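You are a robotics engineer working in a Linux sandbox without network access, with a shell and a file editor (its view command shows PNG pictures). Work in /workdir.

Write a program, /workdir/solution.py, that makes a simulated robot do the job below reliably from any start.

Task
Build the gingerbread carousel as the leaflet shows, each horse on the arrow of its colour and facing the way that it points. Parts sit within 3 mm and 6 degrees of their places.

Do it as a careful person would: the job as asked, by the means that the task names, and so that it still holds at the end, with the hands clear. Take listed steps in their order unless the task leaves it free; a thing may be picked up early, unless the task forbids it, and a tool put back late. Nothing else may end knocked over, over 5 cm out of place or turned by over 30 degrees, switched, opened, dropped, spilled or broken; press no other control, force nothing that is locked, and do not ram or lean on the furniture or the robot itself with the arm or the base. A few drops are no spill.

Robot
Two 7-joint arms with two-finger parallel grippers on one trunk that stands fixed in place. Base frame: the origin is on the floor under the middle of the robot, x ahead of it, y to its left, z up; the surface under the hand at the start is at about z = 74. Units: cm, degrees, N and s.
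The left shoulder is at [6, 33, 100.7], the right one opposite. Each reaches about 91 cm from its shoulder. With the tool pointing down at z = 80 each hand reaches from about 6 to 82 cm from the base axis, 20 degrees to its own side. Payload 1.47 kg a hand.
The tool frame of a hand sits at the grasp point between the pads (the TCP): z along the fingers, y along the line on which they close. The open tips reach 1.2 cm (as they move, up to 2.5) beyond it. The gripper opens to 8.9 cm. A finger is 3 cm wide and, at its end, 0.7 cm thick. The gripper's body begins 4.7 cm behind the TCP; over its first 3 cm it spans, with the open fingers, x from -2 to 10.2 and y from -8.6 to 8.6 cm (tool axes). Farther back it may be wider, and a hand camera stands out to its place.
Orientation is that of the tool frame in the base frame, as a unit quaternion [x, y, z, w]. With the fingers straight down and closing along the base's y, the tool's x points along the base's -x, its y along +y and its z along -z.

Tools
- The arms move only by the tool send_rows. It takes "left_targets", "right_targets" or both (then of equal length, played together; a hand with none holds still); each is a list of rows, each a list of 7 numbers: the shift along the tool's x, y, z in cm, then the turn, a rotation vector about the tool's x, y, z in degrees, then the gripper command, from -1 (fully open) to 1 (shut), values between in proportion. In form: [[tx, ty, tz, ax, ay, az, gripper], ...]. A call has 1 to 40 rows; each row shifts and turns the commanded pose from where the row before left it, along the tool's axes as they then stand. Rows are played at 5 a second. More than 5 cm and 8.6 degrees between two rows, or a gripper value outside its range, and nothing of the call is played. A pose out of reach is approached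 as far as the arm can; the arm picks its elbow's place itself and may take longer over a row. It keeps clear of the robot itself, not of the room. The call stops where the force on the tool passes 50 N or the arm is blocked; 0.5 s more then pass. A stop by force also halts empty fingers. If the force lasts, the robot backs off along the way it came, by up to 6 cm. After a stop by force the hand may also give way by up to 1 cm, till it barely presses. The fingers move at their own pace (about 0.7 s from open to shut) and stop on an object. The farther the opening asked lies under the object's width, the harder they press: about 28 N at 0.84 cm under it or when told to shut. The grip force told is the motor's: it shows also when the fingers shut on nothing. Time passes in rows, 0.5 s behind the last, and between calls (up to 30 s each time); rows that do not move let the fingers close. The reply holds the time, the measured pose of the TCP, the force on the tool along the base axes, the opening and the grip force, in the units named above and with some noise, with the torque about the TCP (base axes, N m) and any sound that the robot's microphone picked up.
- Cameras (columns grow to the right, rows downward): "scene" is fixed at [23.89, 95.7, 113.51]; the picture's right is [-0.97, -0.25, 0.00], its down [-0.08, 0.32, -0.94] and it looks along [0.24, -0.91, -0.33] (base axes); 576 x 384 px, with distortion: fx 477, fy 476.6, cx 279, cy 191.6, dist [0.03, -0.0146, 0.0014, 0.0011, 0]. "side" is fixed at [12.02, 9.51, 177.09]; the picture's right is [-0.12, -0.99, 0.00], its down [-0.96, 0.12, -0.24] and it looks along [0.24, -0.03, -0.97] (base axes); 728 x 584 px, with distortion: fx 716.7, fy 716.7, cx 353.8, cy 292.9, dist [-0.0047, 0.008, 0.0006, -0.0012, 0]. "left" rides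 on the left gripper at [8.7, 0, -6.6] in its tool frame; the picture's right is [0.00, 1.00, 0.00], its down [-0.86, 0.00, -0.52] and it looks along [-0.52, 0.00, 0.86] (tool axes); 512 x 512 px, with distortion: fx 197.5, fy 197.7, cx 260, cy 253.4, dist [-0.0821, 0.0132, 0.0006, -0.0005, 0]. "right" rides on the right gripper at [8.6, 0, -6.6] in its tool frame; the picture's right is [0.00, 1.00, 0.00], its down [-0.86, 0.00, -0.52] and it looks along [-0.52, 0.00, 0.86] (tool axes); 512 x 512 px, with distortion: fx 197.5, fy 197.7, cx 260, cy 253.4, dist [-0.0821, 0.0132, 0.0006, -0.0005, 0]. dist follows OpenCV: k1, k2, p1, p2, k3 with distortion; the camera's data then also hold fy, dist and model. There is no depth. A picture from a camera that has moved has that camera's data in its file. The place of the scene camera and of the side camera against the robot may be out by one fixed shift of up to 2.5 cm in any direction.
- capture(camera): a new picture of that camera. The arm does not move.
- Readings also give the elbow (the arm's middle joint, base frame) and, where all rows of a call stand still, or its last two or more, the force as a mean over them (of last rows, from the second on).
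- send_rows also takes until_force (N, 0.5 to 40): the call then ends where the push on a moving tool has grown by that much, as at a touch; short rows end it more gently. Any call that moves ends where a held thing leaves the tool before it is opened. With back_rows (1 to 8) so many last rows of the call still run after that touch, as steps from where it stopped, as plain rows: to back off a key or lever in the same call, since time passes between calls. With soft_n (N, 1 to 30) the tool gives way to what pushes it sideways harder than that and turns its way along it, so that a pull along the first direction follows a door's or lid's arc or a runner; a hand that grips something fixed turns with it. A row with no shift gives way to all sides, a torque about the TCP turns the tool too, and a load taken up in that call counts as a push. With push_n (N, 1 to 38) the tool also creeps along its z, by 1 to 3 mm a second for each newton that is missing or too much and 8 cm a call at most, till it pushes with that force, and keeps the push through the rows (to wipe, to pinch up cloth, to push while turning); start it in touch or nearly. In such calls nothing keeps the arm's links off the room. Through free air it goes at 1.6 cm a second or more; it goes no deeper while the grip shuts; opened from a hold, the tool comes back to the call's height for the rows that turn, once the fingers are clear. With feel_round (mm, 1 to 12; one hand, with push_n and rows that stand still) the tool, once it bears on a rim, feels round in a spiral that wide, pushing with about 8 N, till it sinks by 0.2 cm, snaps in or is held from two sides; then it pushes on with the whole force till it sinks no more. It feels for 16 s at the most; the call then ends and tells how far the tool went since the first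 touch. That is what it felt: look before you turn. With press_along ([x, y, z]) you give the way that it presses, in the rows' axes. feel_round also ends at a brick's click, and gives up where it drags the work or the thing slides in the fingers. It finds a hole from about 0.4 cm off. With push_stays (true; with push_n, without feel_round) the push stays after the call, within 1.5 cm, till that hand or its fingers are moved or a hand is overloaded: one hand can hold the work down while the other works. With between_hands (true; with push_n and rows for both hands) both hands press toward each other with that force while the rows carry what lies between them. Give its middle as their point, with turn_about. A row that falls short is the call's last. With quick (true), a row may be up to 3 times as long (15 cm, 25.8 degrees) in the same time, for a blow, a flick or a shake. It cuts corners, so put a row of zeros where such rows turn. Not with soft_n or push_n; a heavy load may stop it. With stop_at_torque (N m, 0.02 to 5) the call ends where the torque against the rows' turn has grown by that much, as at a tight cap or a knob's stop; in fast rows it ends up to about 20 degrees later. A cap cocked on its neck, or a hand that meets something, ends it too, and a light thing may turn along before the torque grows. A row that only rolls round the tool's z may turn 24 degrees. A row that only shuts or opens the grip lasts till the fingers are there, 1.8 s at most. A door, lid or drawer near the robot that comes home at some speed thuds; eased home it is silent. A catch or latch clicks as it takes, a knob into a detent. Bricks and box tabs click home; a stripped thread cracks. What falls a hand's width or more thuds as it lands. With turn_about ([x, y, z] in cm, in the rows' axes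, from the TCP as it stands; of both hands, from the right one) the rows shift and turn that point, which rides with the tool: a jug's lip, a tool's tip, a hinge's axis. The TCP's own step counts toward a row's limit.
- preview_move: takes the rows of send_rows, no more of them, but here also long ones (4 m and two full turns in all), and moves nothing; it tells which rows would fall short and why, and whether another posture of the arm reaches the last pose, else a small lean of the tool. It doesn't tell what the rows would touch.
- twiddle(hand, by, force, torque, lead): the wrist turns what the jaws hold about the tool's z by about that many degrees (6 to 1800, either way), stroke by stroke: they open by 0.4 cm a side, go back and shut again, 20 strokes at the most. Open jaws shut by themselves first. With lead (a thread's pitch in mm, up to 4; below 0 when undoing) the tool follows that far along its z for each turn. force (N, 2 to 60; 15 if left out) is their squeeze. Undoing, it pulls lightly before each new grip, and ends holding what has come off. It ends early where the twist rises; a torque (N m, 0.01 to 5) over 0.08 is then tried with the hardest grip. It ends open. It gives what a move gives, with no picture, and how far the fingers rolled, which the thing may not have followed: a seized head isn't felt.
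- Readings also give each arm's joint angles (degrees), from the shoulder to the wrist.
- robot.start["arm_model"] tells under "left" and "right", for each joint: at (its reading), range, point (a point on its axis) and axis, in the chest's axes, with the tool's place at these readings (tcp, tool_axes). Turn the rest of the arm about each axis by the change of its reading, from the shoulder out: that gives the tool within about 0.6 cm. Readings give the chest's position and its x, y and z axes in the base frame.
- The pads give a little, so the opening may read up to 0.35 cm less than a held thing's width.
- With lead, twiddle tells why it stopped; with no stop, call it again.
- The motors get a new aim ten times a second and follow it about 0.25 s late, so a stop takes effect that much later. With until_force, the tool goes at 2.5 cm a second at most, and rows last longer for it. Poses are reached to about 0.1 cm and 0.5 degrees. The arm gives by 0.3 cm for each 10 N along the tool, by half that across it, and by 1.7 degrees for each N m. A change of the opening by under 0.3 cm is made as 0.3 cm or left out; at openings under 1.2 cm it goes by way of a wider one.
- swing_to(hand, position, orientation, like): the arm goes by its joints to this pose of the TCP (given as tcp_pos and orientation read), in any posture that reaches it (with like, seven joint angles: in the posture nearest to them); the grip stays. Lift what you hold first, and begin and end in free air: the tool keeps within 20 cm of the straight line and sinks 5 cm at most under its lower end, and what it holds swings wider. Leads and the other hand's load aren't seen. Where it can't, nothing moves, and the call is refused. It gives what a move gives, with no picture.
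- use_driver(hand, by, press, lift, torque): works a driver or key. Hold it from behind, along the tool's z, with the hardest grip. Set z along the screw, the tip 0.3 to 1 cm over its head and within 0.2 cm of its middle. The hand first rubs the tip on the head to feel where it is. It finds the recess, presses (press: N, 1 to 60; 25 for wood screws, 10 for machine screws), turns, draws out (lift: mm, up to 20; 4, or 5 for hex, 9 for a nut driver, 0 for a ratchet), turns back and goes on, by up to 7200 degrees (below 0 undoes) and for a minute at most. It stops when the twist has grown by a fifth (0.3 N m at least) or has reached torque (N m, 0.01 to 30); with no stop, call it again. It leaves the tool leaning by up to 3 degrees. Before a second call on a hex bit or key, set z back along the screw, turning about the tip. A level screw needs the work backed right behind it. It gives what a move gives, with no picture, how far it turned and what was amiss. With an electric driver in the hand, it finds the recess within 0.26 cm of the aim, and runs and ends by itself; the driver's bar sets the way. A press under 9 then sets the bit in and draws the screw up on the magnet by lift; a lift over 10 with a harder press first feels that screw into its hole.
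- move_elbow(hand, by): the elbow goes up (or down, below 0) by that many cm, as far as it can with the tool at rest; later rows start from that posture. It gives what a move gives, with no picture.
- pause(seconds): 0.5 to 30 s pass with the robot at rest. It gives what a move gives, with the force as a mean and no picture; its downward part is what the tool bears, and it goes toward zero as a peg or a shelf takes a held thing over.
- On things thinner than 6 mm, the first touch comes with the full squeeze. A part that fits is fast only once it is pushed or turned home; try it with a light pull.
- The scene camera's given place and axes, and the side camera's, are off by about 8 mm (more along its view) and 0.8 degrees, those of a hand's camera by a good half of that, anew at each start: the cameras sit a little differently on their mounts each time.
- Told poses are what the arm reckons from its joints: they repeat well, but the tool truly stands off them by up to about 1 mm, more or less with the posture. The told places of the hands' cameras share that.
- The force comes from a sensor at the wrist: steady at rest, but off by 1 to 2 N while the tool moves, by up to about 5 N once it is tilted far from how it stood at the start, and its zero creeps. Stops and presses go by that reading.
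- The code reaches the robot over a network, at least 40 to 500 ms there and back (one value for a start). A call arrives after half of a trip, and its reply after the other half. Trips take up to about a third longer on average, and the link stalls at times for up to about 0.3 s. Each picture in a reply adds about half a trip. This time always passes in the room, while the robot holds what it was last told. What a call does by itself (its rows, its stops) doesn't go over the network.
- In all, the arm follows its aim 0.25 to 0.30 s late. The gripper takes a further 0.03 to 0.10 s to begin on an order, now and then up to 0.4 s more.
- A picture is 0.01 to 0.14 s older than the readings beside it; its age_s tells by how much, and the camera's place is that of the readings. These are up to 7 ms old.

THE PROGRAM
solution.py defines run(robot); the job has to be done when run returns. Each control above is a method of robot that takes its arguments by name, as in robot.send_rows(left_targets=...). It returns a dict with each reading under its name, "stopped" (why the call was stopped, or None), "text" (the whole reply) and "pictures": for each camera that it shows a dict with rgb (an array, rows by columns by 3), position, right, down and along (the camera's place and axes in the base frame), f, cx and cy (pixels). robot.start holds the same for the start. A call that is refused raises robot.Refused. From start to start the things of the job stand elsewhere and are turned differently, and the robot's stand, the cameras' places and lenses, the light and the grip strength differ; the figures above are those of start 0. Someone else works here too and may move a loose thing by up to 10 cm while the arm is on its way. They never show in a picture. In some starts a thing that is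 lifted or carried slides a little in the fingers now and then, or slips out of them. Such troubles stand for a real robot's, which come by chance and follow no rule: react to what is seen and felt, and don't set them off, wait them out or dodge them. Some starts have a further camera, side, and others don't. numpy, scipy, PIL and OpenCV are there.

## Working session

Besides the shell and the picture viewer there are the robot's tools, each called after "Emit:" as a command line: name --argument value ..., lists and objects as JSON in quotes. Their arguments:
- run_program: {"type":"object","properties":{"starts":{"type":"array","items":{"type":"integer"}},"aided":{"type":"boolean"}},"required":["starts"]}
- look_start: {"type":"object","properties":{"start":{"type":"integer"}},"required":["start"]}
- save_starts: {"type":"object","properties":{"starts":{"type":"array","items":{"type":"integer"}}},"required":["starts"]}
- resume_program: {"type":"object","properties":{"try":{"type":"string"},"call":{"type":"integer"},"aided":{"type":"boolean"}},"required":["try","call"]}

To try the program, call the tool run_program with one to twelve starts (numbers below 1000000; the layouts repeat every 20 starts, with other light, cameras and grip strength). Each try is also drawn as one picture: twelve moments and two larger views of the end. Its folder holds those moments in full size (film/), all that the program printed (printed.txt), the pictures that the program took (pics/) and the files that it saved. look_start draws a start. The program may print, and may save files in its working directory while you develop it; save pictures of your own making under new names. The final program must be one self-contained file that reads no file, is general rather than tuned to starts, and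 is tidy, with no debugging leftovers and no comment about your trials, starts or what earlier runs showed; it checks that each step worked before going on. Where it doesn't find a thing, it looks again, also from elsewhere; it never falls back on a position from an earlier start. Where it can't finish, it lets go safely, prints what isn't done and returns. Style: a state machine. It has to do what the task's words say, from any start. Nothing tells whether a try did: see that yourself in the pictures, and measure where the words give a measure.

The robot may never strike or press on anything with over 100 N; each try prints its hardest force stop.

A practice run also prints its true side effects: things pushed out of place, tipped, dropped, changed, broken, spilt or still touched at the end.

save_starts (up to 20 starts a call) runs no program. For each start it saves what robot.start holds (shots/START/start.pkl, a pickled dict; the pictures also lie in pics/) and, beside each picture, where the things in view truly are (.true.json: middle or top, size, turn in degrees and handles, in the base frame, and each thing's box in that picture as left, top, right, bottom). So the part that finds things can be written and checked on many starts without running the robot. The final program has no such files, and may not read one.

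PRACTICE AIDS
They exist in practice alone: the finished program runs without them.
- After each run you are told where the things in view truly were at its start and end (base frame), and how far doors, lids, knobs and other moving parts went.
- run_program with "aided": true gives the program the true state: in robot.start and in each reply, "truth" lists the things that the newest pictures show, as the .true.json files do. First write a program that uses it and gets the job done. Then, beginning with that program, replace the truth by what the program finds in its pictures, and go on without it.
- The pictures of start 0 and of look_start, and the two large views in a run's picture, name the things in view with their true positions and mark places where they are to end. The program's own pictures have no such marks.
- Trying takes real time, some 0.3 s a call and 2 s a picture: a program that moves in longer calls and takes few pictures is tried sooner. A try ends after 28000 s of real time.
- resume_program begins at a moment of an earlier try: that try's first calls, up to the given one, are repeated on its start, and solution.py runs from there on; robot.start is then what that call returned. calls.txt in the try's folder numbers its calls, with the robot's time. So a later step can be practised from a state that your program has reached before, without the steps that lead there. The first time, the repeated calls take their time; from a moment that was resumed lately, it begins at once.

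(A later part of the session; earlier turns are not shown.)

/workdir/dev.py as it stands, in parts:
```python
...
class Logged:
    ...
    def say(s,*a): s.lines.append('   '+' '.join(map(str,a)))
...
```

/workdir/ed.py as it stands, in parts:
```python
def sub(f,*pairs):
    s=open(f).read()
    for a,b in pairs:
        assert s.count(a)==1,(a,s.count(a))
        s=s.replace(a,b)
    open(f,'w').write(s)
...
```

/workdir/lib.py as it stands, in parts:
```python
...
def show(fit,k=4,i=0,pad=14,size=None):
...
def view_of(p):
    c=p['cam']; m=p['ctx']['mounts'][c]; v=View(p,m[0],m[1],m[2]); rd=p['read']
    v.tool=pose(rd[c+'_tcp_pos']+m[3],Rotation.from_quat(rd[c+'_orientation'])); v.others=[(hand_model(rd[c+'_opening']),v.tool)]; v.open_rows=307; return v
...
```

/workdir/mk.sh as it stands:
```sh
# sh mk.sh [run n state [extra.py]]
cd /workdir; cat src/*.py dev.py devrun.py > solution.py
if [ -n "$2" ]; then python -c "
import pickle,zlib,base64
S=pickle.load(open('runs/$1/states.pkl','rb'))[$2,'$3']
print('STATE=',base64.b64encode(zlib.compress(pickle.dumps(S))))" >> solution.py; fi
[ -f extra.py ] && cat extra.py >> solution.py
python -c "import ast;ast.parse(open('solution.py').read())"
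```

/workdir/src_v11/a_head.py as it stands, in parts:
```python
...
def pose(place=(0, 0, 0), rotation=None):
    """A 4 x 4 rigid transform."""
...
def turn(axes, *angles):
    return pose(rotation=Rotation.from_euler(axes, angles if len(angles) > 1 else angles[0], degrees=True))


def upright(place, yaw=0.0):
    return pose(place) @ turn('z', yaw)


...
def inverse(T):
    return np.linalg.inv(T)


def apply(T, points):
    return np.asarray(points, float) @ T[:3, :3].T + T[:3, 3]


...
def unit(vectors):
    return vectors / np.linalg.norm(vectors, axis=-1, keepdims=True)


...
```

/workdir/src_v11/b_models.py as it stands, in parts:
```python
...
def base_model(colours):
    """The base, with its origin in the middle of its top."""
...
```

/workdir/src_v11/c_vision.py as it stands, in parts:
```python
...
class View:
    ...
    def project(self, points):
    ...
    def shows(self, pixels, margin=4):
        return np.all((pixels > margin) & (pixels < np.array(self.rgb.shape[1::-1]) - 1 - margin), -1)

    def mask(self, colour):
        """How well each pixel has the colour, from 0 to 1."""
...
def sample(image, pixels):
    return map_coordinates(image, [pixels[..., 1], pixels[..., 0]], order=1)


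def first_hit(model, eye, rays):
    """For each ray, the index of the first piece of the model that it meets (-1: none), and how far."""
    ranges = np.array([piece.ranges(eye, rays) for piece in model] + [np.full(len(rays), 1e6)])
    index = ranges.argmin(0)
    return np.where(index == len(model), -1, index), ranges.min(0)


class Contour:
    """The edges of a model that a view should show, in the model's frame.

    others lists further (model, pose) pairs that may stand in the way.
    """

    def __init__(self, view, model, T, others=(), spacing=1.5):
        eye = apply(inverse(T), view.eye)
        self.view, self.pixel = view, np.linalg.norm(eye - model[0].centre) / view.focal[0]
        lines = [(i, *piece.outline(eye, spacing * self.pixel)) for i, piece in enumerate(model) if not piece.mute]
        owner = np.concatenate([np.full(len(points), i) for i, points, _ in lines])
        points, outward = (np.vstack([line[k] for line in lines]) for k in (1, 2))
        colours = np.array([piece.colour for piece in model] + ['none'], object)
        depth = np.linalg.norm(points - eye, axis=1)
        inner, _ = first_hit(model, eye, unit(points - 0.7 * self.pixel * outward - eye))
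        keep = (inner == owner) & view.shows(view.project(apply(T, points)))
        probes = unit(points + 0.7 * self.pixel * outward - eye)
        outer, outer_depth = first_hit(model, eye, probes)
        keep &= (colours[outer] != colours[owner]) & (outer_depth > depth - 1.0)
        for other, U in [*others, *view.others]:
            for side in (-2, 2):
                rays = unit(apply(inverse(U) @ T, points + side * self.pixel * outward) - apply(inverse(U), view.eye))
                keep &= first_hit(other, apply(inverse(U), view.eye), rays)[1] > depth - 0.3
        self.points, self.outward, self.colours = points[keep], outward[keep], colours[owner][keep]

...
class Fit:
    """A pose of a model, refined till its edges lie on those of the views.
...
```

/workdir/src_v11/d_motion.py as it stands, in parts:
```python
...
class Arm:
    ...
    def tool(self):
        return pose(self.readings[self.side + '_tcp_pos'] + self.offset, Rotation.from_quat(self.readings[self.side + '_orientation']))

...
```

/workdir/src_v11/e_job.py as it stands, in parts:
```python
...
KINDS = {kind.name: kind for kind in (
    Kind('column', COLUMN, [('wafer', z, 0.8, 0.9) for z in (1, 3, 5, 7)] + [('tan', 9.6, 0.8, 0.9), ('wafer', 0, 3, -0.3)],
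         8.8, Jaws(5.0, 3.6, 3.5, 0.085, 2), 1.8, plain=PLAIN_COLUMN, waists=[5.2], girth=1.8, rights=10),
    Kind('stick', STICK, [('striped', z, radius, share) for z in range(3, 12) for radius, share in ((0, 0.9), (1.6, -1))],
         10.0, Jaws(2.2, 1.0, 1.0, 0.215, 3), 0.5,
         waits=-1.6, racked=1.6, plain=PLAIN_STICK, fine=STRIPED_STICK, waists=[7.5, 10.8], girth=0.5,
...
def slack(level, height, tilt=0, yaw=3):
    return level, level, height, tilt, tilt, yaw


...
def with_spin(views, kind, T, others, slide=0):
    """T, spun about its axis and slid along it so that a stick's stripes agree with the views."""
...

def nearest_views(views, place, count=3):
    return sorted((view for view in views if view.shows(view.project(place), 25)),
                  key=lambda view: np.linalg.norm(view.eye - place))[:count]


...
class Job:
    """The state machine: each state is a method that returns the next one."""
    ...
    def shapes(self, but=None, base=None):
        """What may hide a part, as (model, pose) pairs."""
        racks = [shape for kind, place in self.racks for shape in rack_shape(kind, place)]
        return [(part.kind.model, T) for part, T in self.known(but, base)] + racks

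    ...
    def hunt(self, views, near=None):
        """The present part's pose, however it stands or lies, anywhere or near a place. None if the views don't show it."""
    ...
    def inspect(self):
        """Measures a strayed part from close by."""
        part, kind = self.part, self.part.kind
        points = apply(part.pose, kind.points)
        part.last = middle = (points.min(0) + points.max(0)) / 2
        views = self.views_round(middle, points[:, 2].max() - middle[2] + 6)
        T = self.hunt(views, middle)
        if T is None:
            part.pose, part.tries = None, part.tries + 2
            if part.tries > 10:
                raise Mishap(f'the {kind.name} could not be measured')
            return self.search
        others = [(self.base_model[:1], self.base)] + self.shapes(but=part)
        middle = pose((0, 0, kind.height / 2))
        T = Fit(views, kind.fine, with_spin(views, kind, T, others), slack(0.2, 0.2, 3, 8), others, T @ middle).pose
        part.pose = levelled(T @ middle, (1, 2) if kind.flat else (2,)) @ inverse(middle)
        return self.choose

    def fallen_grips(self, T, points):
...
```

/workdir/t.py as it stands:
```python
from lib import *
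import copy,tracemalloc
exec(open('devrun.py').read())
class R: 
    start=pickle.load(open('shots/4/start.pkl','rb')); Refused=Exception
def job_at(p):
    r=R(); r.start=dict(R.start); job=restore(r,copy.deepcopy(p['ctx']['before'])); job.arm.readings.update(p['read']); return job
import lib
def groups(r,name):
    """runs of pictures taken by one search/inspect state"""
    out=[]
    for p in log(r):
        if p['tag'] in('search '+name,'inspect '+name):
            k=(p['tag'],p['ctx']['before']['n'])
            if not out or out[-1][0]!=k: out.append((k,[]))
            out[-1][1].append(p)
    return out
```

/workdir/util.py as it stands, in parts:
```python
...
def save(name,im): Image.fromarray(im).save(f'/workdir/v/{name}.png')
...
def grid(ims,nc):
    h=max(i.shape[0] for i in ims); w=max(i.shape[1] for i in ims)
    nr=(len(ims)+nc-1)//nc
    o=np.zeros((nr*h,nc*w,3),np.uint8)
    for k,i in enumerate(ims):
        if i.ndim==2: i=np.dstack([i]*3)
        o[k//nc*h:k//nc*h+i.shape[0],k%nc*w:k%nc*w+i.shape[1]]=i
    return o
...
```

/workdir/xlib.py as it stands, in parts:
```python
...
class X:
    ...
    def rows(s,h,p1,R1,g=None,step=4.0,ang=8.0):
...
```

View /workdir/v/a.png

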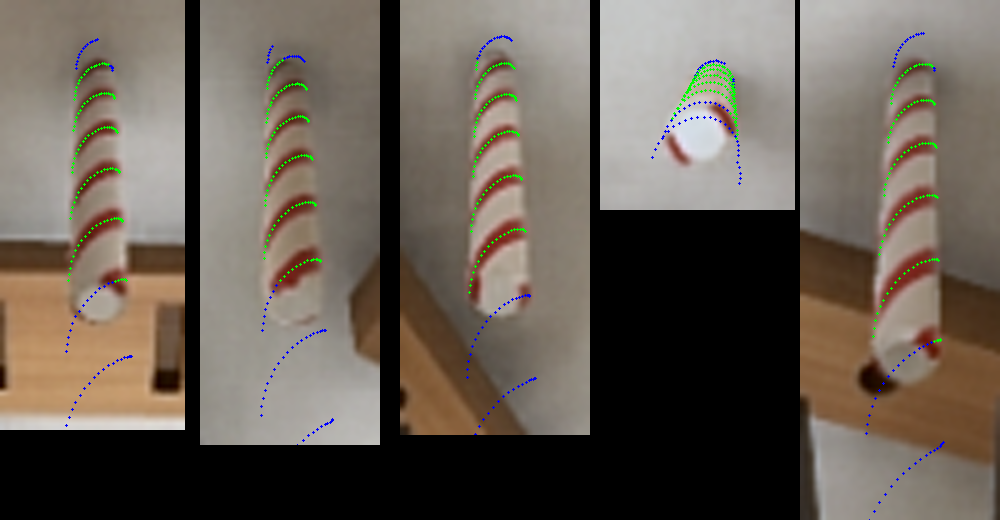

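```bash
cd /workdir; cat > e2.py <<'E'
from t import *
def with_ends(views, T, thr=0.4, pw=3):
    heights, redness = np.arange(-3, 14.6, 0.1), 0
    for view in views:
        eye = apply(inverse(T), view.eye)
        facing = np.arctan2(eye[1], eye[0])
        aside = (np.radians(80 * heights) - facing + np.pi / 2) % np.pi - np.pi / 2
        pixels = view.project(apply(T, np.c_[0.5 * np.cos(facing + aside), 0.5 * np.sin(facing + aside), heights]))
        size = np.hypot(*eye[:2]) / (np.hypot(*eye[:2]) ** 2 + (eye[2] - heights) ** 2)
        redness += (sample(view.mask('rosy'), pixels) - thr) * np.cos(aside) * size ** pw * view.shows(pixels)
    slide = heights[np.convolve(redness, np.ones(116), 'valid').argmax()]
    return slide
kind=KINDS['stick']
import glob
for r in sorted(glob.glob('runs/03[346]_*')):
    r=r[5:]
    if r[:3]=='036' and r[-2:]!='69': continue
    try: GG=groups(r,'stick')
    except Exception: continue
    for k,G in GG:
        if not k[0].startswith('inspect') or len(G)!=3 or not G[-1].get('fits'): continue
        f=G[-1]['fits'][-1]; T=f['pose']; views=[view_of(p) for p in G]
        if f['sup']<.4: continue
        T=with_spin(views,kind,T,[]); 
        print(r,k[1],apply(T,(0,0,5.8)).round(1),T[:3,2].round(2),f"{f['sup']:.2f}",[with_ends(views,T,t,p).round(1) for p in (2,4) for t in(.25,.4)],G[-1]['ctx']['base'][:2,3].round(1))
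E
python e2.py | sed 's/np.float64//g'
```

```text
033_start45 331 [ 36.7 -15.7  81.8] [-0.  0. -1.] 0.76 [(-1.5), (-1.1), (-1.1), (-1.1)] [48.4 10.3]
033_start45 365 [ 36.7 -15.8  81. ] [ 0. -0.  1.] 0.67 [(2.2), (2.1), (2.2), (2.1)] [48.4 10.3]
033_start45 415 [42.2 15.  79.9] [ 0. -0.  1.] 0.77 [(3.0), (3.0), (3.0), (3.0)] [48.4 10.3]
033_start45 453 [37.6 19.2 77.7] [ 0.71 -0.64  0.29] 0.79 [(0.0), (0.0), (0.1), (0.1)] [48.4 10.3]
033_start45 480 [41.9 25.7 76. ] [-0.86 -0.51 -0.  ] 0.75 [(0.0), (0.0), (0.0), (0.0)] [48.4 10.3]
033_start45 508 [49.1 25.4 76. ] [ 0.87 -0.5  -0.  ] 0.73 [(0.0), (0.0), (0.0), (0.0)] [48.4 10.3]
033_start45 536 [36.7 50.4 76. ] [-0. -1. -0.] 0.73 [(0.1), (0.1), (0.1), (0.1)] [48.4 10.3]
033_start45 564 [49.1 25.5 76. ] [-0.87  0.5   0.  ] 0.75 [(0.1), (0.1), (0.1), (0.1)] [48.4 10.3]
033_start46 256 [ 37.  -13.7  81.7] [ 0.  0. -1.] 0.66 [(-1.4), (-1.4), (-1.4), (-1.3)] [48.5  7.9]
033_start48 269 [ 31.4 -27.8  81.8] [-0.  0. -1.] 0.80 [(-1.2), (-1.1), (-1.2), (-1.1)] [43.4  2.8]
033_start49 481 [39.7 -3.4 76.8] [-0.87  0.41 -0.28] 0.45 [(3.0), (3.0), (3.0), (3.0)] [41.9  1.8]
033_start50 476 [ 28.  -30.7  76. ] [0.93 0.38 0.  ] 0.78 [(0.0), (0.0), (0.0), (0.0)] [47.4  4. ]
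033_start50 503 [35.3 18.9 75.9] [1.   0.01 0.  ] 0.71 [(0.0), (0.0), (0.0), (0.0)] [47.4  4. ]
033_start51 265 [38.7 19.3 77.5] [0.73 0.48 0.49] 0.41 [(-1.2), (-1.8), (-1.8), (-2.5)] [42.8 14.7]
033_start52 261 [56.1  9.9 74.6] [-0.13 -0.99 -0.  ] 0.69 [(-2.6), (-2.6), (-2.6), (-2.6)] [43.4  8. ]
034_start57 225 [41.4  1.8 79. ] [-0.63  0.78  0.  ] 0.74 [(0.1), (0.1), (0.1), (0.1)] [43.5  3.7]
034_start63 233 [41.7  2.4 81.7] [-0. -0.  1.] 0.61 [(-0.1), (-0.2), (-0.1), (-0.2)] [43.3 17.3]
036_start69 238 [ 37.4 -18.2  82.6] [-0.  0.  1.] 0.59 [(-1.1), (-1.1), (-1.1), (-1.1)] [41.9  1.8]
```

```bash
cd /workdir; cat > e3.py <<'E'
from ed import *
f='src/c_vision.py'
sub(f,("""        for other, U in [*others, *view.others]:
            for side in (-2, 2):
                rays = unit(apply(inverse(U) @ T, points + side * self.pixel * outward) - apply(inverse(U), view.eye))
                keep &= first_hit(other, apply(inverse(U), view.eye), rays)[1] > depth - 0.3
""","""        for side in (-2, 2):
            keep &= in_sight(view, apply(T, points + side * self.pixel * outward), others)
"""),
("""class Contour:
""","""def in_sight(view, points, others):
    \"\"\"Which points the view sees past its own hand and these other (model, pose) pairs.\"\"\"
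    seen = np.ones(len(points), bool)
    for model, T in [*others, *view.others]:
        eye, local = apply(inverse(T), view.eye), apply(inverse(T), points)
        seen &= first_hit(model, eye, unit(local - eye))[1] > np.linalg.norm(local - eye, axis=1) - 0.3
    return seen


class Contour:
"""))
f='src/e_job.py'
sub(f,("""def nearest_views(""","""def with_ends(views, T, others):
    \"\"\"A stick's pose, screwed along its stripes to where they begin and end. Close views of an end count most.\"\"\"
    heights, redness = np.arange(-3.8, 15.4, 0.1), 0
    for view in views:
        x, y, z = apply(inverse(T), view.eye)
        aside = (np.radians(80 * heights) - np.arctan2(y, x) + np.pi / 2) % np.pi - np.pi / 2
        points = apply(T @ turn('z', np.degrees(np.arctan2(y, x))), np.c_[0.5 * np.cos(aside), 0.5 * np.sin(aside), heights])
        pixels, size = view.project(points), np.hypot(x, y) / (x * x + y * y + (z - heights) ** 2)
        weight = np.cos(aside) * size ** 3 * view.shows(pixels) * in_sight(view, points, others)
        redness += weight * (sample(view.mask('rosy'), pixels) - 0.3)
    slide = heights[np.convolve(redness, np.ones(123), 'valid').argmax()] + 0.3
    return T @ upright((0, 0, slide), 80 * slide)


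def nearest_views("""),
("""        middle = pose((0, 0, kind.height / 2))
        T = Fit(views, kind.fine, with_spin(views, kind, T, others), slack(0.2, 0.2, 3, 8), others, T @ middle).pose
""","""        middle = pose((0, 0, kind.height / 2))
        if kind.name == 'stick':
            T = with_ends(views, with_spin(views, kind, T, others), others)
        T = Fit(views, kind.fine, T, slack(0.2, 0.2, 3, 8), others, T @ middle).pose
"""))
E
python e3.py; cat > e2.py <<'E'
from t import *
kind=KINDS['stick']
import glob
for r in sorted(glob.glob('runs/03[346]_*')):
    r=r[5:]
    if r[:3]=='036' and r[-2:]!='69': continue
    try: GG=groups(r,'stick')
    except Exception: continue
    for k,G in GG:
        if not k[0].startswith('inspect') or len(G)!=3 or not G[-1].get('fits'): continue
        f=G[-1]['fits'][-1]; T=f['pose']; views=[view_of(p) for p in G]
        if f['sup']<.4: continue
        job=job_at(G[0]); others=[(job.base_model[:1],job.base)]+job.shapes(but=job.part)
        T=with_spin(views,kind,T,others); U=with_ends(views,T,others); F=Fit(views, kind.fine, U, slack(0.2, 0.2, 3, 8), others, U @ pose((0,0,5.8)))
        print(r,k[1],apply(T,(0,0,5.8)).round(1),T[:3,2].round(2),f"{f['sup']:.2f}",apply(U,(0,0,5.8)).round(1),apply(F.pose,(0,0,5.8)).round(1),f'{F.support:.2f}')
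E
python e2.py
```

```text
033_start45 331 [ 36.7 -15.7  81.8] [-0.  0. -1.] 0.76 [ 36.7 -15.7  82.6] [ 36.7 -15.7  82.7] 0.78
033_start45 365 [ 36.7 -15.8  81. ] [ 0. -0.  1.] 0.67 [ 36.7 -15.8  82.7] [ 36.7 -15.8  82.7] 0.69
033_start45 415 [42.2 15.  79.9] [ 0. -0.  1.] 0.77 [42.2 15.  82.6] [42.2 15.  82.7] 0.81
033_start45 453 [37.6 19.2 77.7] [ 0.71 -0.64  0.29] 0.79 [37.4 19.3 77.6] [37.5 19.2 77.7] 0.78
033_start45 480 [41.9 25.7 76. ] [-0.86 -0.51 -0.  ] 0.75 [42.2 25.8 76. ] [42.2 25.8 76. ] 0.72
033_start45 508 [49.1 25.4 76. ] [ 0.87 -0.5  -0.  ] 0.73 [49.3 25.2 76. ] [49.1 25.4 76. ] 0.72
033_start45 536 [36.7 50.4 76. ] [-0. -1. -0.] 0.73 [36.6 50.  76. ] [36.7 50.1 76. ] 0.68
033_start45 564 [49.1 25.5 76. ] [-0.87  0.5   0.  ] 0.75 [49.2 25.4 76. ] [49.1 25.5 76. ] 0.76
033_start46 256 [ 37.  -13.7  81.7] [ 0.  0. -1.] 0.66 [ 36.9 -13.7  82.8] [ 36.9 -13.7  82.7] 0.69
033_start48 269 [ 31.4 -27.8  81.8] [-0.  0. -1.] 0.80 [ 31.4 -27.8  82.7] [ 31.4 -27.8  82.6] 0.76
033_start49 481 [39.7 -3.4 76.8] [-0.87  0.41 -0.28] 0.45 [38.1 -2.7 76.3] [38.1 -2.7 76.3] 0.14
033_start50 476 [ 28.  -30.7  76. ] [0.93 0.38 0.  ] 0.78 [ 28.2 -30.6  76. ] [ 28.1 -30.7  76. ] 0.79
033_start50 503 [35.3 18.9 75.9] [1.   0.01 0.  ] 0.71 [35.  18.9 75.9] [35.  18.9 75.9] 0.68
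033_start51 265 [38.7 19.3 77.5] [0.73 0.48 0.49] 0.41 [37.1 18.3 76.4] [37.1 18.4 76.4] 0.65
033_start52 261 [56.1  9.9 74.6] [-0.13 -0.99 -0.  ] 0.69 [56.5 12.9 74.6] [56.5 12.7 74.6] 0.78
034_start57 225 [41.4  1.8 79. ] [-0.63  0.78  0.  ] 0.74 [41.2  2.1 79. ] [41.2  2.1 79. ] 0.69
034_start63 233 [41.7  2.4 81.7] [-0. -0.  1.] 0.61 [41.7  2.4 81.1] [41.7  2.4 81.2] 0.66
036_start69 238 [ 37.4 -18.2  82.6] [-0.  0.  1.] 0.59 [ 37.4 -18.2  81.1] [ 37.4 -18.2  81.3] 0.68
```

```bash
cd /workdir; sed -i 's/np.arange(-3.8, 15.4, 0.1), 0/np.arange(-3.8, 15.4, 0.1), 0/; s/np.ones(123), .valid.).argmax()\] + 0.3/np.ones(120), '"'valid'"').argmax()] + 0.15/' src/e_job.py; cat > e2.py <<'E'
from t import *
kind=KINDS['stick']; ims=[]
for r,n in (('033_start51',265),('033_start49',481)):
    G=[G for k,G in groups(r,'stick') if k==('inspect stick',n)][0]
    f=G[-1]['fits'][-1]; T=f['pose']; views=[view_of(p) for p in G]
    job=job_at(G[0]); others=[(job.base_model[:1],job.base)]+job.shapes(but=job.part)
    T=job.hunt(views,apply(T,(0,0,5.8))); print(T is None)
    if T is None: continue
    T=with_spin(views,kind,T,others); U=with_ends(views,T,others); F=Fit(views, kind.fine, U, slack(0.2, 0.2, 3, 8), others, U @ pose((0,0,5.8)))
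    print(r,apply(T,(0,0,5.8)).round(1),T[:3,2].round(2),apply(F.pose,(0,0,5.8)).round(1),F.pose[:3,2].round(2),f'{F.support:.2f}')
    ims+=[show(F,i=i,pad=30,size=350) for i in range(3)]
save('a',grid(ims,3))
E
python e2.py
```

```text
True
TrueTraceback (most recent call last):
  File "/workdir/e2.py", line 12, in <module>
    save('a',grid(ims,3))
             ~~~~^^^^^^^
  File "/workdir/util.py", line 9, in grid
    h=max(i.shape[0] for i in ims); w=max(i.shape[1] for i in ims)
ValueError: max() iterable argument is empty
```

View /workdir/v/a.png

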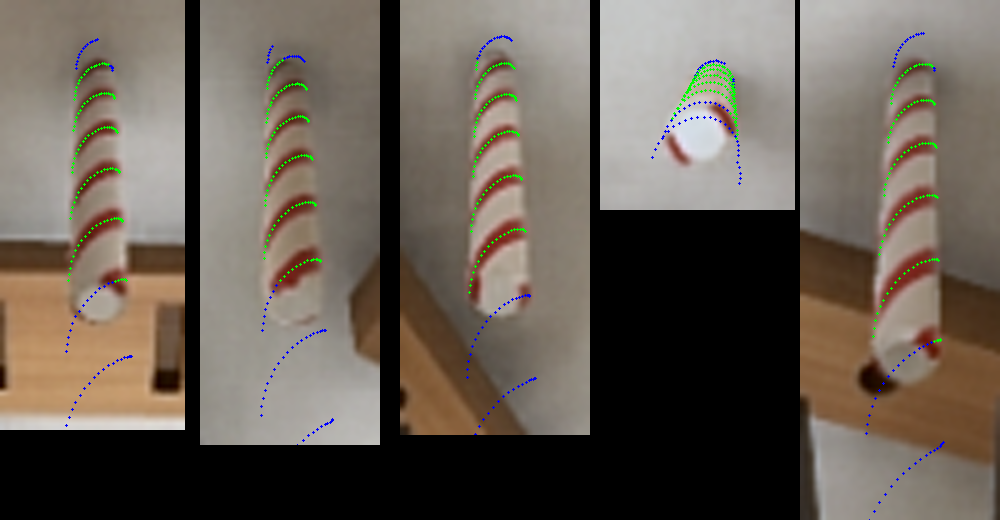

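```bash
cd /workdir; cat > hook_drop.py <<'E'
def hook(job,r):
    rng=np.random.default_rng(int(abs(r.start['right_tcp_pos'][0]*100)+abs(r.start['left_tcp_pos'][1]*1000))+SEED)
    victims=[job.parts[i] for i in VICTIMS] if job.parts else None
    carry=Job.carry; giveup=Job.give_up; state={}
    def patched(self):
        if 'v' not in state: state['v']=victims if victims is not None else [self.parts[int(rng.choice(c))] for c in ([0,1,2,3,4],[5,6,7,8,9,10],[11,11,12,13,14,15,16,17,17],[18])]
        arm=self.arm
        if self.part in state['v']:
            state['v'].remove(self.part)
            def send(rows,**g):
                del arm.send
                k=int(rng.integers(len(rows)//4,len(rows)-1)); j=rows[0][6]; rows=[list(x) for x in rows[:k]]
                arm.send(rows[:k]+[[0]*6+[max(-1,j-0.25)]]*5); out=arm.send([[0]*6+[j]]*2)
                r.say('DROPPED',self.part.kind.name,k,(inverse(self.board)@arm.tool@self.grasp)[:3,3]); return out
            arm.send=send
        return carry(self)
    patched.__name__='carry'; Job.carry=patched
    def give_up(self):
        if self.grasp is not None or self.part is None or self.part.placed: return giveup(self)
        r.say('SKIPPED',self.part.kind.name); p=self.part
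        if 'horse' not in p.kind.name and p.kind.name!='gumdrop': return giveup(self)
        self.parts[self.parts.index(p)].placed=True; return self.choose
    Job.give_up=give_up
SEED=2; VICTIMS=[]
E
cp hook_drop.py extra.py; sh mk.sh
```

```text
(no output)
```

Emit:
run_program --starts '[78,79,80,81,82,83,84,85,86,87]' --aided true

```text
start 78: the program ran to its end; ended at 1096 s after 499 calls; force stops 1, the hardest at 50 N; side effects: none; picture: runs/037_start78/film.png
truly, at the start (base frame, cm): gingerbread base middle [43.2, 12.4, 76.9], turned -90.0 degrees; pink gingerbread horse middle [45.9, -20.8, 79.0], turned 180.0 degrees; blue gingerbread horse middle [46.1, -5.2, 79.0], turned 0.0 degrees; green gingerbread horse middle [45.9, -26.0, 79.0], turned 0.0 degrees; yellow gingerbread horse middle [46.0, -10.4, 79.0], turned 180.0 degrees; purple gingerbread horse middle [46.0, -15.6, 79.0], turned 0.0 degrees; wafer column middle [28.9, 29.0, 80.8], turned -90.0 degrees; candy stick middle [31.5, -9.1, 82.6], turned -90.0 degrees; gumdrop middle [26.6, 22.9, 76.5], turned -90.0 degrees; candy stick middle [31.5, -13.7, 82.6], turned -90.0 degrees; gumdrop middle [26.6, 17.7, 76.5], turned -90.0 degrees; candy stick middle [31.4, -18.3, 82.6], turned -90.0 degrees; gumdrop middle [26.5, 12.5, 76.5], turned -90.0 degrees; candy stick middle [31.4, -22.9, 82.6], turned -90.0 degrees; gumdrop middle [26.5, 7.3, 76.5], turned -90.0 degrees; candy stick middle [31.4, -27.5, 82.6], turned -90.0 degrees
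truly, at the end (base frame, cm): gingerbread base middle [43.2, 12.4, 76.9], turned -90.0 degrees; pink gingerbread horse middle [36.8, 12.5, 79.8], turned -90.0 degrees; blue gingerbread horse middle [41.2, 6.3, 79.8], turned -19.0 degrees; green gingerbread horse middle [48.4, 8.5, 79.8], turned 53.0 degrees; yellow gingerbread horse middle [48.4, 16.1, 79.8], turned 126.0 degrees; purple gingerbread horse middle [41.3, 18.5, 79.8], turned -163.0 degrees; wafer column middle [43.2, 12.3, 82.2], turned -106.0 degrees; candy stick middle [45.7, 19.8, 82.6], turned -54.0 degrees; gumdrop middle [26.6, 22.9, 76.5], turned -90.0 degrees; candy stick middle [37.0, 17.0, 82.6], turned -62.0 degrees; gumdrop middle [26.6, 17.7, 76.5], turned -90.0 degrees; candy stick middle [51.0, 12.3, 82.6], turned -77.0 degrees; gumdrop middle [26.5, 12.5, 76.5], turned -90.0 degrees; candy stick middle [36.9, 7.8, 82.6], turned -75.0 degrees; gumdrop middle [26.5, 7.3, 76.5], turned -90.0 degrees; candy stick middle [45.6, 5.0, 82.6], turned -92.0 degrees
The purple horse has left the fingers.
The stick has left the fingers.
The roof has left the fingers.
Stopped: the roof would not go into its seat
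Not done: roof, gumdrop, gumdrop, gumdrop, gumdrop, gumdrop, cone, star
real 2441 s

start 79: the program ran to its end; ended at 419 s after 196 calls; force stops 0; side effects: ginger column broken; picture: runs/037_start79/film.png
truly, at the start (base frame, cm): gingerbread base middle [43.4, -7.1, 76.9], turned -90.0 degrees; pink gingerbread horse middle [46.3, -40.3, 79.0], turned 180.0 degrees; blue gingerbread horse middle [46.3, -24.7, 79.0], turned 0.0 degrees; green gingerbread horse middle [46.3, -45.5, 79.0], turned 0.0 degrees; yellow gingerbread horse middle [46.3, -29.9, 79.0], turned 180.0 degrees; purple gingerbread horse middle [46.3, -35.1, 79.0], turned 0.0 degrees; wafer column middle [28.9, 9.5, 80.8], turned -90.0 degrees; candy stick middle [31.8, -28.6, 82.6], turned -90.0 degrees; gumdrop middle [26.7, 3.4, 76.5], turned -90.0 degrees; candy stick middle [31.8, -33.2, 82.6], turned -90.0 degrees; gumdrop middle [26.7, -1.8, 76.5], turned -90.0 degrees; candy stick middle [31.8, -37.8, 82.6], turned -90.0 degrees; gumdrop middle [26.7, -7.0, 76.5], turned -90.0 degrees; candy stick middle [31.8, -42.4, 82.6], turned -90.0 degrees; gumdrop middle [26.6, -12.2, 76.5], turned -90.0 degrees; candy stick middle [31.8, -47.0, 82.6], turned -90.0 degrees
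truly, at the end (base frame, cm): gingerbread base middle [43.4, -7.1, 76.9], turned -90.0 degrees; pink gingerbread horse middle [36.9, -7.0, 79.8], turned -90.0 degrees; blue gingerbread horse middle [41.4, -13.1, 79.8], turned -18.0 degrees; green gingerbread horse middle [48.5, -10.8, 79.8], turned 54.0 degrees; yellow gingerbread horse middle [48.6, -3.3, 79.8], turned 126.0 degrees; purple gingerbread horse middle [41.4, -1.0, 79.8], turned -162.0 degrees; wafer column middle [-780.4, 809.7, -5994.6], turned -88.0 degrees; candy stick middle [31.8, -28.6, 82.6], turned -90.0 degrees; gumdrop middle [26.7, 3.4, 76.5], turned -90.0 degrees; candy stick middle [31.8, -33.2, 82.6], turned -90.0 degrees; gumdrop middle [26.7, -1.8, 76.5], turned -90.0 degrees; candy stick middle [31.8, -37.8, 82.6], turned -90.0 degrees; gumdrop middle [26.7, -7.0, 76.5], turned -90.0 degrees; candy stick middle [31.8, -42.4, 82.6], turned -90.0 degrees; gumdrop middle [26.6, -12.2, 76.5], turned -90.0 degrees; candy stick middle [31.8, -47.0, 82.6], turned -90.0 degrees
The green horse has left the fingers.
Stopped: something broke
Not done: column, stick, stick, stick, stick, stick, roof, gumdrop, gumdrop, gumdrop, gumdrop, gumdrop, cone, star
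real 783 s

start 80: the program ran to its end; ended at 1895 s after 781 calls; force stops 0; side effects: none; picture: runs/037_start80/film.png
truly, at the start (base frame, cm): gingerbread base middle [48.2, 13.0, 76.9], turned -90.0 degrees; pink gingerbread horse middle [51.2, -20.2, 79.0], turned 180.0 degrees; blue gingerbread horse middle [51.2, -4.6, 79.0], turned 0.0 degrees; green gingerbread horse middle [51.2, -25.4, 79.0], turned 0.0 degrees; yellow gingerbread horse middle [51.2, -9.8, 79.0], turned 180.0 degrees; purple gingerbread horse middle [51.2, -15.0, 79.0], turned 0.0 degrees; wafer column middle [33.7, 29.5, 80.8], turned -90.0 degrees; candy stick middle [36.7, -8.6, 82.6], turned -90.0 degrees; gumdrop middle [31.5, 23.4, 76.5], turned -90.0 degrees; candy stick middle [36.7, -13.2, 82.6], turned -90.0 degrees; gumdrop middle [31.5, 18.2, 76.5], turned -90.0 degrees; candy stick middle [36.7, -17.8, 82.6], turned -90.0 degrees; gumdrop middle [31.5, 13.0, 76.5], turned -90.0 degrees; candy stick middle [36.7, -22.4, 82.6], turned -90.0 degrees; gumdrop middle [31.5, 7.8, 76.5], turned -90.0 degrees; candy stick middle [36.7, -27.0, 82.6], turned -90.0 degrees
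truly, at the end (base frame, cm): gingerbread base middle [48.2, 13.0, 76.9], turned -90.0 degrees; pink gingerbread horse middle [41.8, 13.0, 79.8], turned -89.0 degrees; blue gingerbread horse middle [46.2, 6.9, 79.8], turned -16.0 degrees; green gingerbread horse middle [53.3, 9.2, 79.8], turned 54.0 degrees; yellow gingerbread horse middle [53.4, 16.7, 79.8], turned 126.0 degrees; purple gingerbread horse middle [46.2, 19.1, 79.8], turned -162.0 degrees; wafer column middle [48.2, 13.0, 82.2], turned -105.0 degrees; candy stick middle [50.6, 20.4, 82.6], turned -35.0 degrees; gumdrop middle [50.6, 5.6, 88.3], turned -137.0 degrees; candy stick middle [41.9, 17.6, 82.6], turned -46.0 degrees; gumdrop middle [50.6, 20.5, 88.3], turned 58.0 degrees; candy stick middle [56.0, 13.0, 82.6], turned -60.0 degrees; gumdrop middle [56.1, 13.0, 88.3], turned 75.0 degrees; candy stick middle [41.9, 8.4, 82.6], turned 163.0 degrees; gumdrop middle [41.9, 17.6, 88.3], turned -47.0 degrees; candy stick middle [50.6, 5.6, 82.6], turned -60.0 degrees
The pink horse has left the fingers.
The stick has left the fingers.
The stick has left the fingers.
The gumdrop has left the fingers.
The star has left the fingers.
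real 3306 s

start 81: the program ran to its end; ended at 804 s after 374 calls; force stops 0; side effects: none; picture: runs/037_start81/film.png
truly, at the start (base frame, cm): gingerbread base middle [48.6, 1.4, 76.9], turned -90.0 degrees; pink gingerbread horse middle [51.8, -31.8, 79.0], turned -180.0 degrees; blue gingerbread horse middle [51.7, -16.2, 79.0], turned 0.0 degrees; green gingerbread horse middle [51.8, -37.0, 79.0], turned 0.0 degrees; yellow gingerbread horse middle [51.7, -21.4, 79.0], turned -180.0 degrees; purple gingerbread horse middle [51.7, -26.6, 79.0], turned 0.0 degrees; wafer column middle [33.9, 17.8, 80.8], turned -90.0 degrees; candy stick middle [37.2, -20.3, 82.6], turned -90.0 degrees; gumdrop middle [31.8, 11.7, 76.5], turned -90.0 degrees; candy stick middle [37.2, -24.9, 82.6], turned -90.0 degrees; gumdrop middle [31.8, 6.5, 76.5], turned -90.0 degrees; candy stick middle [37.3, -29.5, 82.6], turned -90.0 degrees; gumdrop middle [31.9, 1.3, 76.5], turned -90.0 degrees; candy stick middle [37.3, -34.1, 82.6], turned -90.0 degrees; gumdrop middle [31.9, -3.9, 76.5], turned -90.0 degrees; candy stick middle [37.3, -38.7, 82.6], turned -90.0 degrees
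truly, at the end (base frame, cm): gingerbread base middle [48.6, 1.4, 76.9], turned -90.0 degrees; pink gingerbread horse middle [42.2, 1.4, 79.8], turned -90.0 degrees; blue gingerbread horse middle [46.6, -4.7, 79.8], turned -18.0 degrees; green gingerbread horse middle [53.8, -2.3, 79.8], turned 54.0 degrees; yellow gingerbread horse middle [53.7, 5.2, 79.8], turned 127.0 degrees; purple gingerbread horse middle [46.6, 7.5, 79.8], turned -162.0 degrees; wafer column middle [48.6, 1.4, 82.2], turned -104.0 degrees; candy stick middle [50.9, 8.8, 82.6], turned -90.0 degrees; gumdrop middle [31.8, 11.7, 76.5], turned -90.0 degrees; candy stick middle [42.2, 5.9, 82.6], turned -89.0 degrees; gumdrop middle [31.8, 6.5, 76.5], turned -90.0 degrees; candy stick middle [51.6, -0.3, 78.9], turned 170.0 degrees; gumdrop middle [31.9, 1.3, 76.5], turned -90.0 degrees; candy stick middle [42.3, -3.2, 82.6], turned 1.0 degrees; gumdrop middle [31.9, -3.9, 76.5], turned -90.0 degrees; candy stick middle [43.4, -40.0, 77.5], turned -106.0 degrees
The blue horse has left the fingers.
The stick has left the fingers.
Stopped: the stick would not go into its seat
Not done: stick, stick, roof, gumdrop, gumdrop, gumdrop, gumdrop, gumdrop, cone, star
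real 1689 s

start 82: the program ran to its end; ended at 1341 s after 558 calls; force stops 0; side effects: none; picture: runs/037_start82/film.png
truly, at the start (base frame, cm): gingerbread base middle [48.6, 12.7, 76.9], turned -90.0 degrees; pink gingerbread horse middle [51.8, -20.5, 79.0], turned -180.0 degrees; blue gingerbread horse middle [51.7, -4.9, 79.0], turned 0.0 degrees; green gingerbread horse middle [51.8, -25.7, 79.0], turned 0.0 degrees; yellow gingerbread horse middle [51.7, -10.1, 79.0], turned -180.0 degrees; purple gingerbread horse middle [51.8, -15.3, 79.0], turned 0.0 degrees; wafer column middle [34.1, 29.1, 80.8], turned -90.0 degrees; candy stick middle [37.2, -9.0, 82.6], turned -90.0 degrees; gumdrop middle [31.9, 23.0, 76.5], turned -90.0 degrees; candy stick middle [37.2, -13.6, 82.6], turned -90.0 degrees; gumdrop middle [31.9, 17.8, 76.5], turned -90.0 degrees; candy stick middle [37.3, -18.2, 82.6], turned -90.0 degrees; gumdrop middle [31.9, 12.6, 76.5], turned -90.0 degrees; candy stick middle [37.3, -22.8, 82.6], turned -90.0 degrees; gumdrop middle [32.0, 7.4, 76.5], turned -90.0 degrees; candy stick middle [37.3, -27.4, 82.6], turned -90.0 degrees
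truly, at the end (base frame, cm): gingerbread base middle [48.6, 12.7, 76.9], turned -90.0 degrees; pink gingerbread horse middle [42.2, 12.7, 79.8], turned -89.0 degrees; blue gingerbread horse middle [46.7, 6.6, 79.8], turned -18.0 degrees; green gingerbread horse middle [53.8, 8.9, 79.8], turned 54.0 degrees; yellow gingerbread horse middle [53.8, 16.5, 79.8], turned 126.0 degrees; purple gingerbread horse middle [46.6, 18.7, 79.8], turned -162.0 degrees; wafer column middle [48.6, 12.6, 82.2], turned -104.0 degrees; candy stick middle [51.0, 20.1, 82.6], turned -45.0 degrees; gumdrop middle [51.2, 5.2, 88.3], turned -136.0 degrees; candy stick middle [42.3, 17.2, 82.6], turned -60.0 degrees; gumdrop middle [42.2, 17.3, 88.3], turned -13.0 degrees; candy stick middle [56.4, 12.7, 82.6], turned -60.0 degrees; gumdrop middle [56.5, 12.7, 88.3], turned 76.0 degrees; candy stick middle [42.3, 8.1, 82.6], turned -90.0 degrees; gumdrop middle [51.1, 20.1, 88.3], turned -32.0 degrees; candy stick middle [51.1, 5.3, 82.6], turned -51.0 degrees
The blue horse has left the fingers.
The stick has left the fingers.
The gumdrop has left the fingers.
The star has left the fingers.
real 2690 s

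start 83: the program ran to its end; ended at 1529 s after 643 calls; force stops 0; side effects: none; picture: runs/037_start83/film.png
truly, at the start (base frame, cm): gingerbread base middle [43.3, 17.2, 76.9], turned -91.0 degrees; pink gingerbread horse middle [45.9, -16.1, 79.0], turned 179.0 degrees; blue gingerbread horse middle [46.1, -0.5, 79.0], turned -1.0 degrees; green gingerbread horse middle [45.8, -21.3, 79.0], turned -1.0 degrees; yellow gingerbread horse middle [46.0, -5.7, 79.0], turned 179.0 degrees; purple gingerbread horse middle [46.0, -10.9, 79.0], turned -1.0 degrees; wafer column middle [29.0, 33.9, 80.8], turned -91.0 degrees; candy stick middle [31.5, -4.3, 82.6], turned -91.0 degrees; gumdrop middle [26.7, 27.8, 76.5], turned -91.0 degrees; candy stick middle [31.5, -8.9, 82.6], turned -91.0 degrees; gumdrop middle [26.7, 22.6, 76.5], turned -91.0 degrees; candy stick middle [31.4, -13.5, 82.6], turned -91.0 degrees; gumdrop middle [26.6, 17.4, 76.5], turned -91.0 degrees; candy stick middle [31.4, -18.1, 82.6], turned -91.0 degrees; gumdrop middle [26.5, 12.2, 76.5], turned -91.0 degrees; candy stick middle [31.3, -22.7, 82.6], turned -91.0 degrees
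truly, at the end (base frame, cm): gingerbread base middle [43.3, 17.2, 76.9], turned -91.0 degrees; pink gingerbread horse middle [36.9, 17.3, 79.8], turned -91.0 degrees; blue gingerbread horse middle [41.3, 11.1, 79.8], turned -18.0 degrees; green gingerbread horse middle [48.4, 13.4, 79.8], turned 53.0 degrees; yellow gingerbread horse middle [48.6, 19.3, 81.4], turned 133.0 degrees; purple gingerbread horse middle [41.4, 23.3, 79.8], turned -162.0 degrees; wafer column middle [43.3, 17.2, 82.2], turned -121.0 degrees; candy stick middle [45.8, 24.6, 82.6], turned -45.0 degrees; gumdrop middle [45.6, 9.7, 88.3], turned -138.0 degrees; candy stick middle [37.0, 21.8, 82.6], turned -46.0 degrees; gumdrop middle [36.9, 21.9, 88.3], turned 0.0 degrees; candy stick middle [51.1, 17.1, 82.6], turned -102.0 degrees; gumdrop middle [51.2, 17.1, 88.3], turned 74.0 degrees; candy stick middle [36.9, 12.7, 82.6], turned -60.0 degrees; gumdrop middle [45.9, 24.5, 88.3], turned 4.0 degrees; candy stick middle [45.6, 9.7, 82.6], turned -61.0 degrees
The yellow horse has left the fingers.
Stopped: the yellow horse was not found
The stick has left the fingers.
The gumdrop has left the fingers.
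The star has left the fingers.
real 2970 s

start 84: the program ran to its end; ended at 1145 s after 540 calls; force stops 0; side effects: none; picture: runs/037_start84/film.png
truly, at the start (base frame, cm): gingerbread base middle [53.7, 2.9, 76.9], turned -90.0 degrees; pink gingerbread horse middle [56.9, -30.3, 79.0], turned -180.0 degrees; blue gingerbread horse middle [56.8, -14.7, 79.0], turned 0.0 degrees; green gingerbread horse middle [56.9, -35.5, 79.0], turned 0.0 degrees; yellow gingerbread horse middle [56.8, -19.9, 79.0], turned -180.0 degrees; purple gingerbread horse middle [56.8, -25.1, 79.0], turned 0.0 degrees; wafer column middle [39.1, 19.3, 80.8], turned -90.0 degrees; candy stick middle [42.3, -18.8, 82.6], turned -90.0 degrees; gumdrop middle [37.0, 13.2, 76.5], turned -90.0 degrees; candy stick middle [42.3, -23.4, 82.6], turned -90.0 degrees; gumdrop middle [37.0, 8.0, 76.5], turned -90.0 degrees; candy stick middle [42.4, -28.0, 82.6], turned -90.0 degrees; gumdrop middle [37.0, 2.8, 76.5], turned -90.0 degrees; candy stick middle [42.4, -32.6, 82.6], turned -90.0 degrees; gumdrop middle [37.0, -2.4, 76.5], turned -90.0 degrees; candy stick middle [42.4, -37.2, 82.6], turned -90.0 degrees
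truly, at the end (base frame, cm): gingerbread base middle [53.7, 2.9, 76.9], turned -90.0 degrees; pink gingerbread horse middle [47.3, 2.8, 79.8], turned -90.0 degrees; blue gingerbread horse middle [51.7, -3.2, 79.8], turned -18.0 degrees; green gingerbread horse middle [58.9, -0.9, 79.8], turned 55.0 degrees; yellow gingerbread horse middle [58.9, 6.6, 79.8], turned 126.0 degrees; purple gingerbread horse middle [51.7, 8.9, 79.8], turned -162.0 degrees; wafer column middle [53.7, 2.9, 82.2], turned -104.0 degrees; candy stick middle [56.1, 10.3, 82.6], turned -60.0 degrees; gumdrop middle [56.1, -4.6, 88.3], turned -120.0 degrees; candy stick middle [47.4, 7.4, 82.6], turned -90.0 degrees; gumdrop middle [47.4, 7.4, 88.3], turned -13.0 degrees; candy stick middle [61.5, 2.9, 82.6], turned -105.0 degrees; gumdrop middle [61.6, 2.9, 88.3], turned 61.0 degrees; candy stick middle [47.4, -1.7, 82.6], turned -105.0 degrees; gumdrop middle [56.1, 10.3, 88.3], turned -48.0 degrees; candy stick middle [56.1, -4.5, 82.6], turned -46.0 degrees
The green horse has left the fingers.
The stick has left the fingers.
The cone has left the fingers.
The star has left the fingers.
Stopped: the star lies where it cannot be picked up
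Not done: star
real 2387 s

start 85: the program ran to its end; ended at 2076 s after 915 calls; force stops 0; side effects: none; picture: runs/037_start85/film.png
truly, at the start (base frame, cm): gingerbread base middle [48.5, 10.4, 76.9], turned -91.0 degrees; pink gingerbread horse middle [51.1, -22.8, 79.0], turned 179.0 degrees; blue gingerbread horse middle [51.3, -7.2, 79.0], turned -1.0 degrees; green gingerbread horse middle [51.1, -28.0, 79.0], turned -1.0 degrees; yellow gingerbread horse middle [51.2, -12.4, 79.0], turned 179.0 degrees; purple gingerbread horse middle [51.2, -17.6, 79.0], turned -1.0 degrees; wafer column middle [34.1, 27.0, 80.8], turned -91.0 degrees; candy stick middle [36.8, -11.1, 82.6], turned -91.0 degrees; gumdrop middle [31.9, 20.9, 76.5], turned -91.0 degrees; candy stick middle [36.7, -15.7, 82.6], turned -91.0 degrees; gumdrop middle [31.8, 15.7, 76.5], turned -91.0 degrees; candy stick middle [36.7, -20.3, 82.6], turned -91.0 degrees; gumdrop middle [31.8, 10.5, 76.5], turned -91.0 degrees; candy stick middle [36.6, -24.9, 82.6], turned -91.0 degrees; gumdrop middle [31.7, 5.3, 76.5], turned -91.0 degrees; candy stick middle [36.6, -29.5, 82.6], turned -91.0 degrees
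truly, at the end (base frame, cm): gingerbread base middle [48.5, 10.4, 76.9], turned -91.0 degrees; pink gingerbread horse middle [42.1, 10.5, 79.8], turned -91.0 degrees; blue gingerbread horse middle [46.4, 4.3, 79.8], turned -18.0 degrees; green gingerbread horse middle [53.6, 6.6, 79.8], turned 54.0 degrees; yellow gingerbread horse middle [37.0, 50.6, 75.8], turned 126.0 degrees; purple gingerbread horse middle [46.5, 16.5, 79.8], turned -163.0 degrees; wafer column middle [48.4, 10.4, 82.2], turned -110.0 degrees; candy stick middle [50.9, 17.8, 82.6], turned -45.0 degrees; gumdrop middle [50.8, 2.9, 88.3], turned -139.0 degrees; candy stick middle [42.2, 15.0, 82.6], turned -60.0 degrees; gumdrop middle [42.2, 15.0, 88.3], turned -14.0 degrees; candy stick middle [56.3, 10.3, 82.6], turned -61.0 degrees; gumdrop middle [56.3, 10.3, 88.3], turned 59.0 degrees; candy stick middle [42.1, 5.8, 82.6], turned -91.0 degrees; gumdrop middle [50.9, 17.8, 88.3], turned 94.0 degrees; candy stick middle [50.8, 3.0, 82.6], turned -46.0 degrees
The yellow horse has left the fingers.
The yellow horse has left the fingers.
The yellow horse has left the fingers.
The yellow horse has left the fingers.
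The yellow horse has left the fingers.
The yellow horse has left the fingers.
The yellow horse has left the fingers.
The yellow horse has left the fingers.
Stopped: the yellow horse could not be taken to its seat
The column has left the fingers.
The gumdrop has left the fingers.
The gumdrop has left the fingers.
The gumdrop has left the fingers.
The star has left the fingers.
real 3503 s

start 86: the program ran to its end; ended at 1525 s after 643 calls; force stops 0; side effects: none; picture: runs/037_start86/film.png
truly, at the start (base frame, cm): gingerbread base middle [48.5, 7.9, 76.9], turned -90.0 degrees; pink gingerbread horse middle [51.5, -25.3, 79.0], turned -180.0 degrees; blue gingerbread horse middle [51.5, -9.7, 79.0], turned 0.0 degrees; green gingerbread horse middle [51.5, -30.5, 79.0], turned 0.0 degrees; yellow gingerbread horse middle [51.5, -14.9, 79.0], turned -180.0 degrees; purple gingerbread horse middle [51.5, -20.1, 79.0], turned 0.0 degrees; wafer column middle [34.0, 24.4, 80.8], turned -90.0 degrees; candy stick middle [37.0, -13.7, 82.6], turned -90.0 degrees; gumdrop middle [31.8, 18.3, 76.5], turned -90.0 degrees; candy stick middle [37.0, -18.3, 82.6], turned -90.0 degrees; gumdrop middle [31.8, 13.1, 76.5], turned -90.0 degrees; candy stick middle [37.0, -22.9, 82.6], turned -90.0 degrees; gumdrop middle [31.8, 7.9, 76.5], turned -90.0 degrees; candy stick middle [37.0, -27.5, 82.6], turned -90.0 degrees; gumdrop middle [31.8, 2.7, 76.5], turned -90.0 degrees; candy stick middle [37.0, -32.1, 82.6], turned -90.0 degrees
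truly, at the end (base frame, cm): gingerbread base middle [48.5, 7.9, 76.9], turned -90.0 degrees; pink gingerbread horse middle [42.1, 7.9, 79.8], turned -90.0 degrees; blue gingerbread horse middle [46.5, 1.8, 79.8], turned -18.0 degrees; green gingerbread horse middle [53.7, 4.1, 79.8], turned 54.0 degrees; yellow gingerbread horse middle [53.7, 11.7, 79.8], turned 126.0 degrees; purple gingerbread horse middle [46.5, 14.0, 79.8], turned -162.0 degrees; wafer column middle [48.5, 7.9, 82.2], turned -105.0 degrees; candy stick middle [50.9, 15.3, 82.6], turned -34.0 degrees; gumdrop middle [51.0, 0.4, 88.3], turned -137.0 degrees; candy stick middle [42.2, 12.5, 82.6], turned -90.0 degrees; gumdrop middle [42.2, 12.5, 88.3], turned -14.0 degrees; candy stick middle [56.3, 7.9, 82.6], turned -90.0 degrees; gumdrop middle [56.4, 7.9, 88.3], turned 59.0 degrees; candy stick middle [42.2, 3.3, 82.6], turned -90.0 degrees; gumdrop middle [50.9, 15.4, 88.3], turned -32.0 degrees; candy stick middle [50.9, 0.5, 82.6], turned -60.0 degrees
The purple horse has left the fingers.
The stick has left the fingers.
The gumdrop has left the fingers.
The star has left the fingers.
Stopped: the star lies where it cannot be picked up
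Not done: star
real 3023 s

start 87: the program ran to its end; ended at 1045 s after 405 calls; force stops 0; side effects: none; picture: runs/037_start87/film.png
truly, at the start (base frame, cm): gingerbread base middle [48.1, 4.8, 76.9], turned -89.0 degrees; pink gingerbread horse middle [51.7, -28.4, 79.0], turned -179.0 degrees; blue gingerbread horse middle [51.4, -12.8, 79.0], turned 1.0 degrees; green gingerbread horse middle [51.8, -33.6, 79.0], turned 1.0 degrees; yellow gingerbread horse middle [51.5, -18.0, 79.0], turned -179.0 degrees; purple gingerbread horse middle [51.6, -23.2, 79.0], turned 1.0 degrees; wafer column middle [33.4, 21.0, 80.8], turned -89.0 degrees; candy stick middle [37.0, -17.0, 82.6], turned -89.0 degrees; gumdrop middle [31.3, 14.9, 76.5], turned -89.0 degrees; candy stick middle [37.1, -21.6, 82.6], turned -89.0 degrees; gumdrop middle [31.4, 9.7, 76.5], turned -89.0 degrees; candy stick middle [37.2, -26.2, 82.6], turned -89.0 degrees; gumdrop middle [31.5, 4.5, 76.5], turned -89.0 degrees; candy stick middle [37.2, -30.8, 82.6], turned -89.0 degrees; gumdrop middle [31.5, -0.7, 76.5], turned -89.0 degrees; candy stick middle [37.3, -35.4, 82.6], turned -89.0 degrees
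truly, at the end (base frame, cm): gingerbread base middle [48.1, 4.8, 76.9], turned -89.0 degrees; pink gingerbread horse middle [41.8, 4.7, 79.8], turned -89.0 degrees; blue gingerbread horse middle [46.3, -1.3, 79.8], turned -17.0 degrees; green gingerbread horse middle [53.4, 1.1, 79.8], turned 55.0 degrees; yellow gingerbread horse middle [53.3, 8.6, 79.8], turned 127.0 degrees; purple gingerbread horse middle [46.1, 10.8, 79.8], turned -161.0 degrees; wafer column middle [48.2, 4.8, 82.2], turned -89.0 degrees; candy stick middle [37.4, -17.1, 82.6], turned -75.0 degrees; gumdrop middle [31.3, 14.9, 76.5], turned -89.0 degrees; candy stick middle [37.1, -21.6, 82.6], turned -89.0 degrees; gumdrop middle [31.4, 9.7, 76.5], turned -89.0 degrees; candy stick middle [37.2, -26.2, 82.6], turned -89.0 degrees; gumdrop middle [31.5, 4.5, 76.5], turned -89.0 degrees; candy stick middle [37.2, -30.8, 82.6], turned -89.0 degrees; gumdrop middle [31.5, -0.7, 76.5], turned -89.0 degrees; candy stick middle [37.3, -35.4, 82.6], turned -89.0 degrees
The green horse has left the fingers.
The stick has left the fingers.
Stopped: the stick could not be measured
Not done: stick, stick, stick, stick, stick, roof, gumdrop, gumdrop, gumdrop, gumdrop, gumdrop, cone, star
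real 1959 s
```

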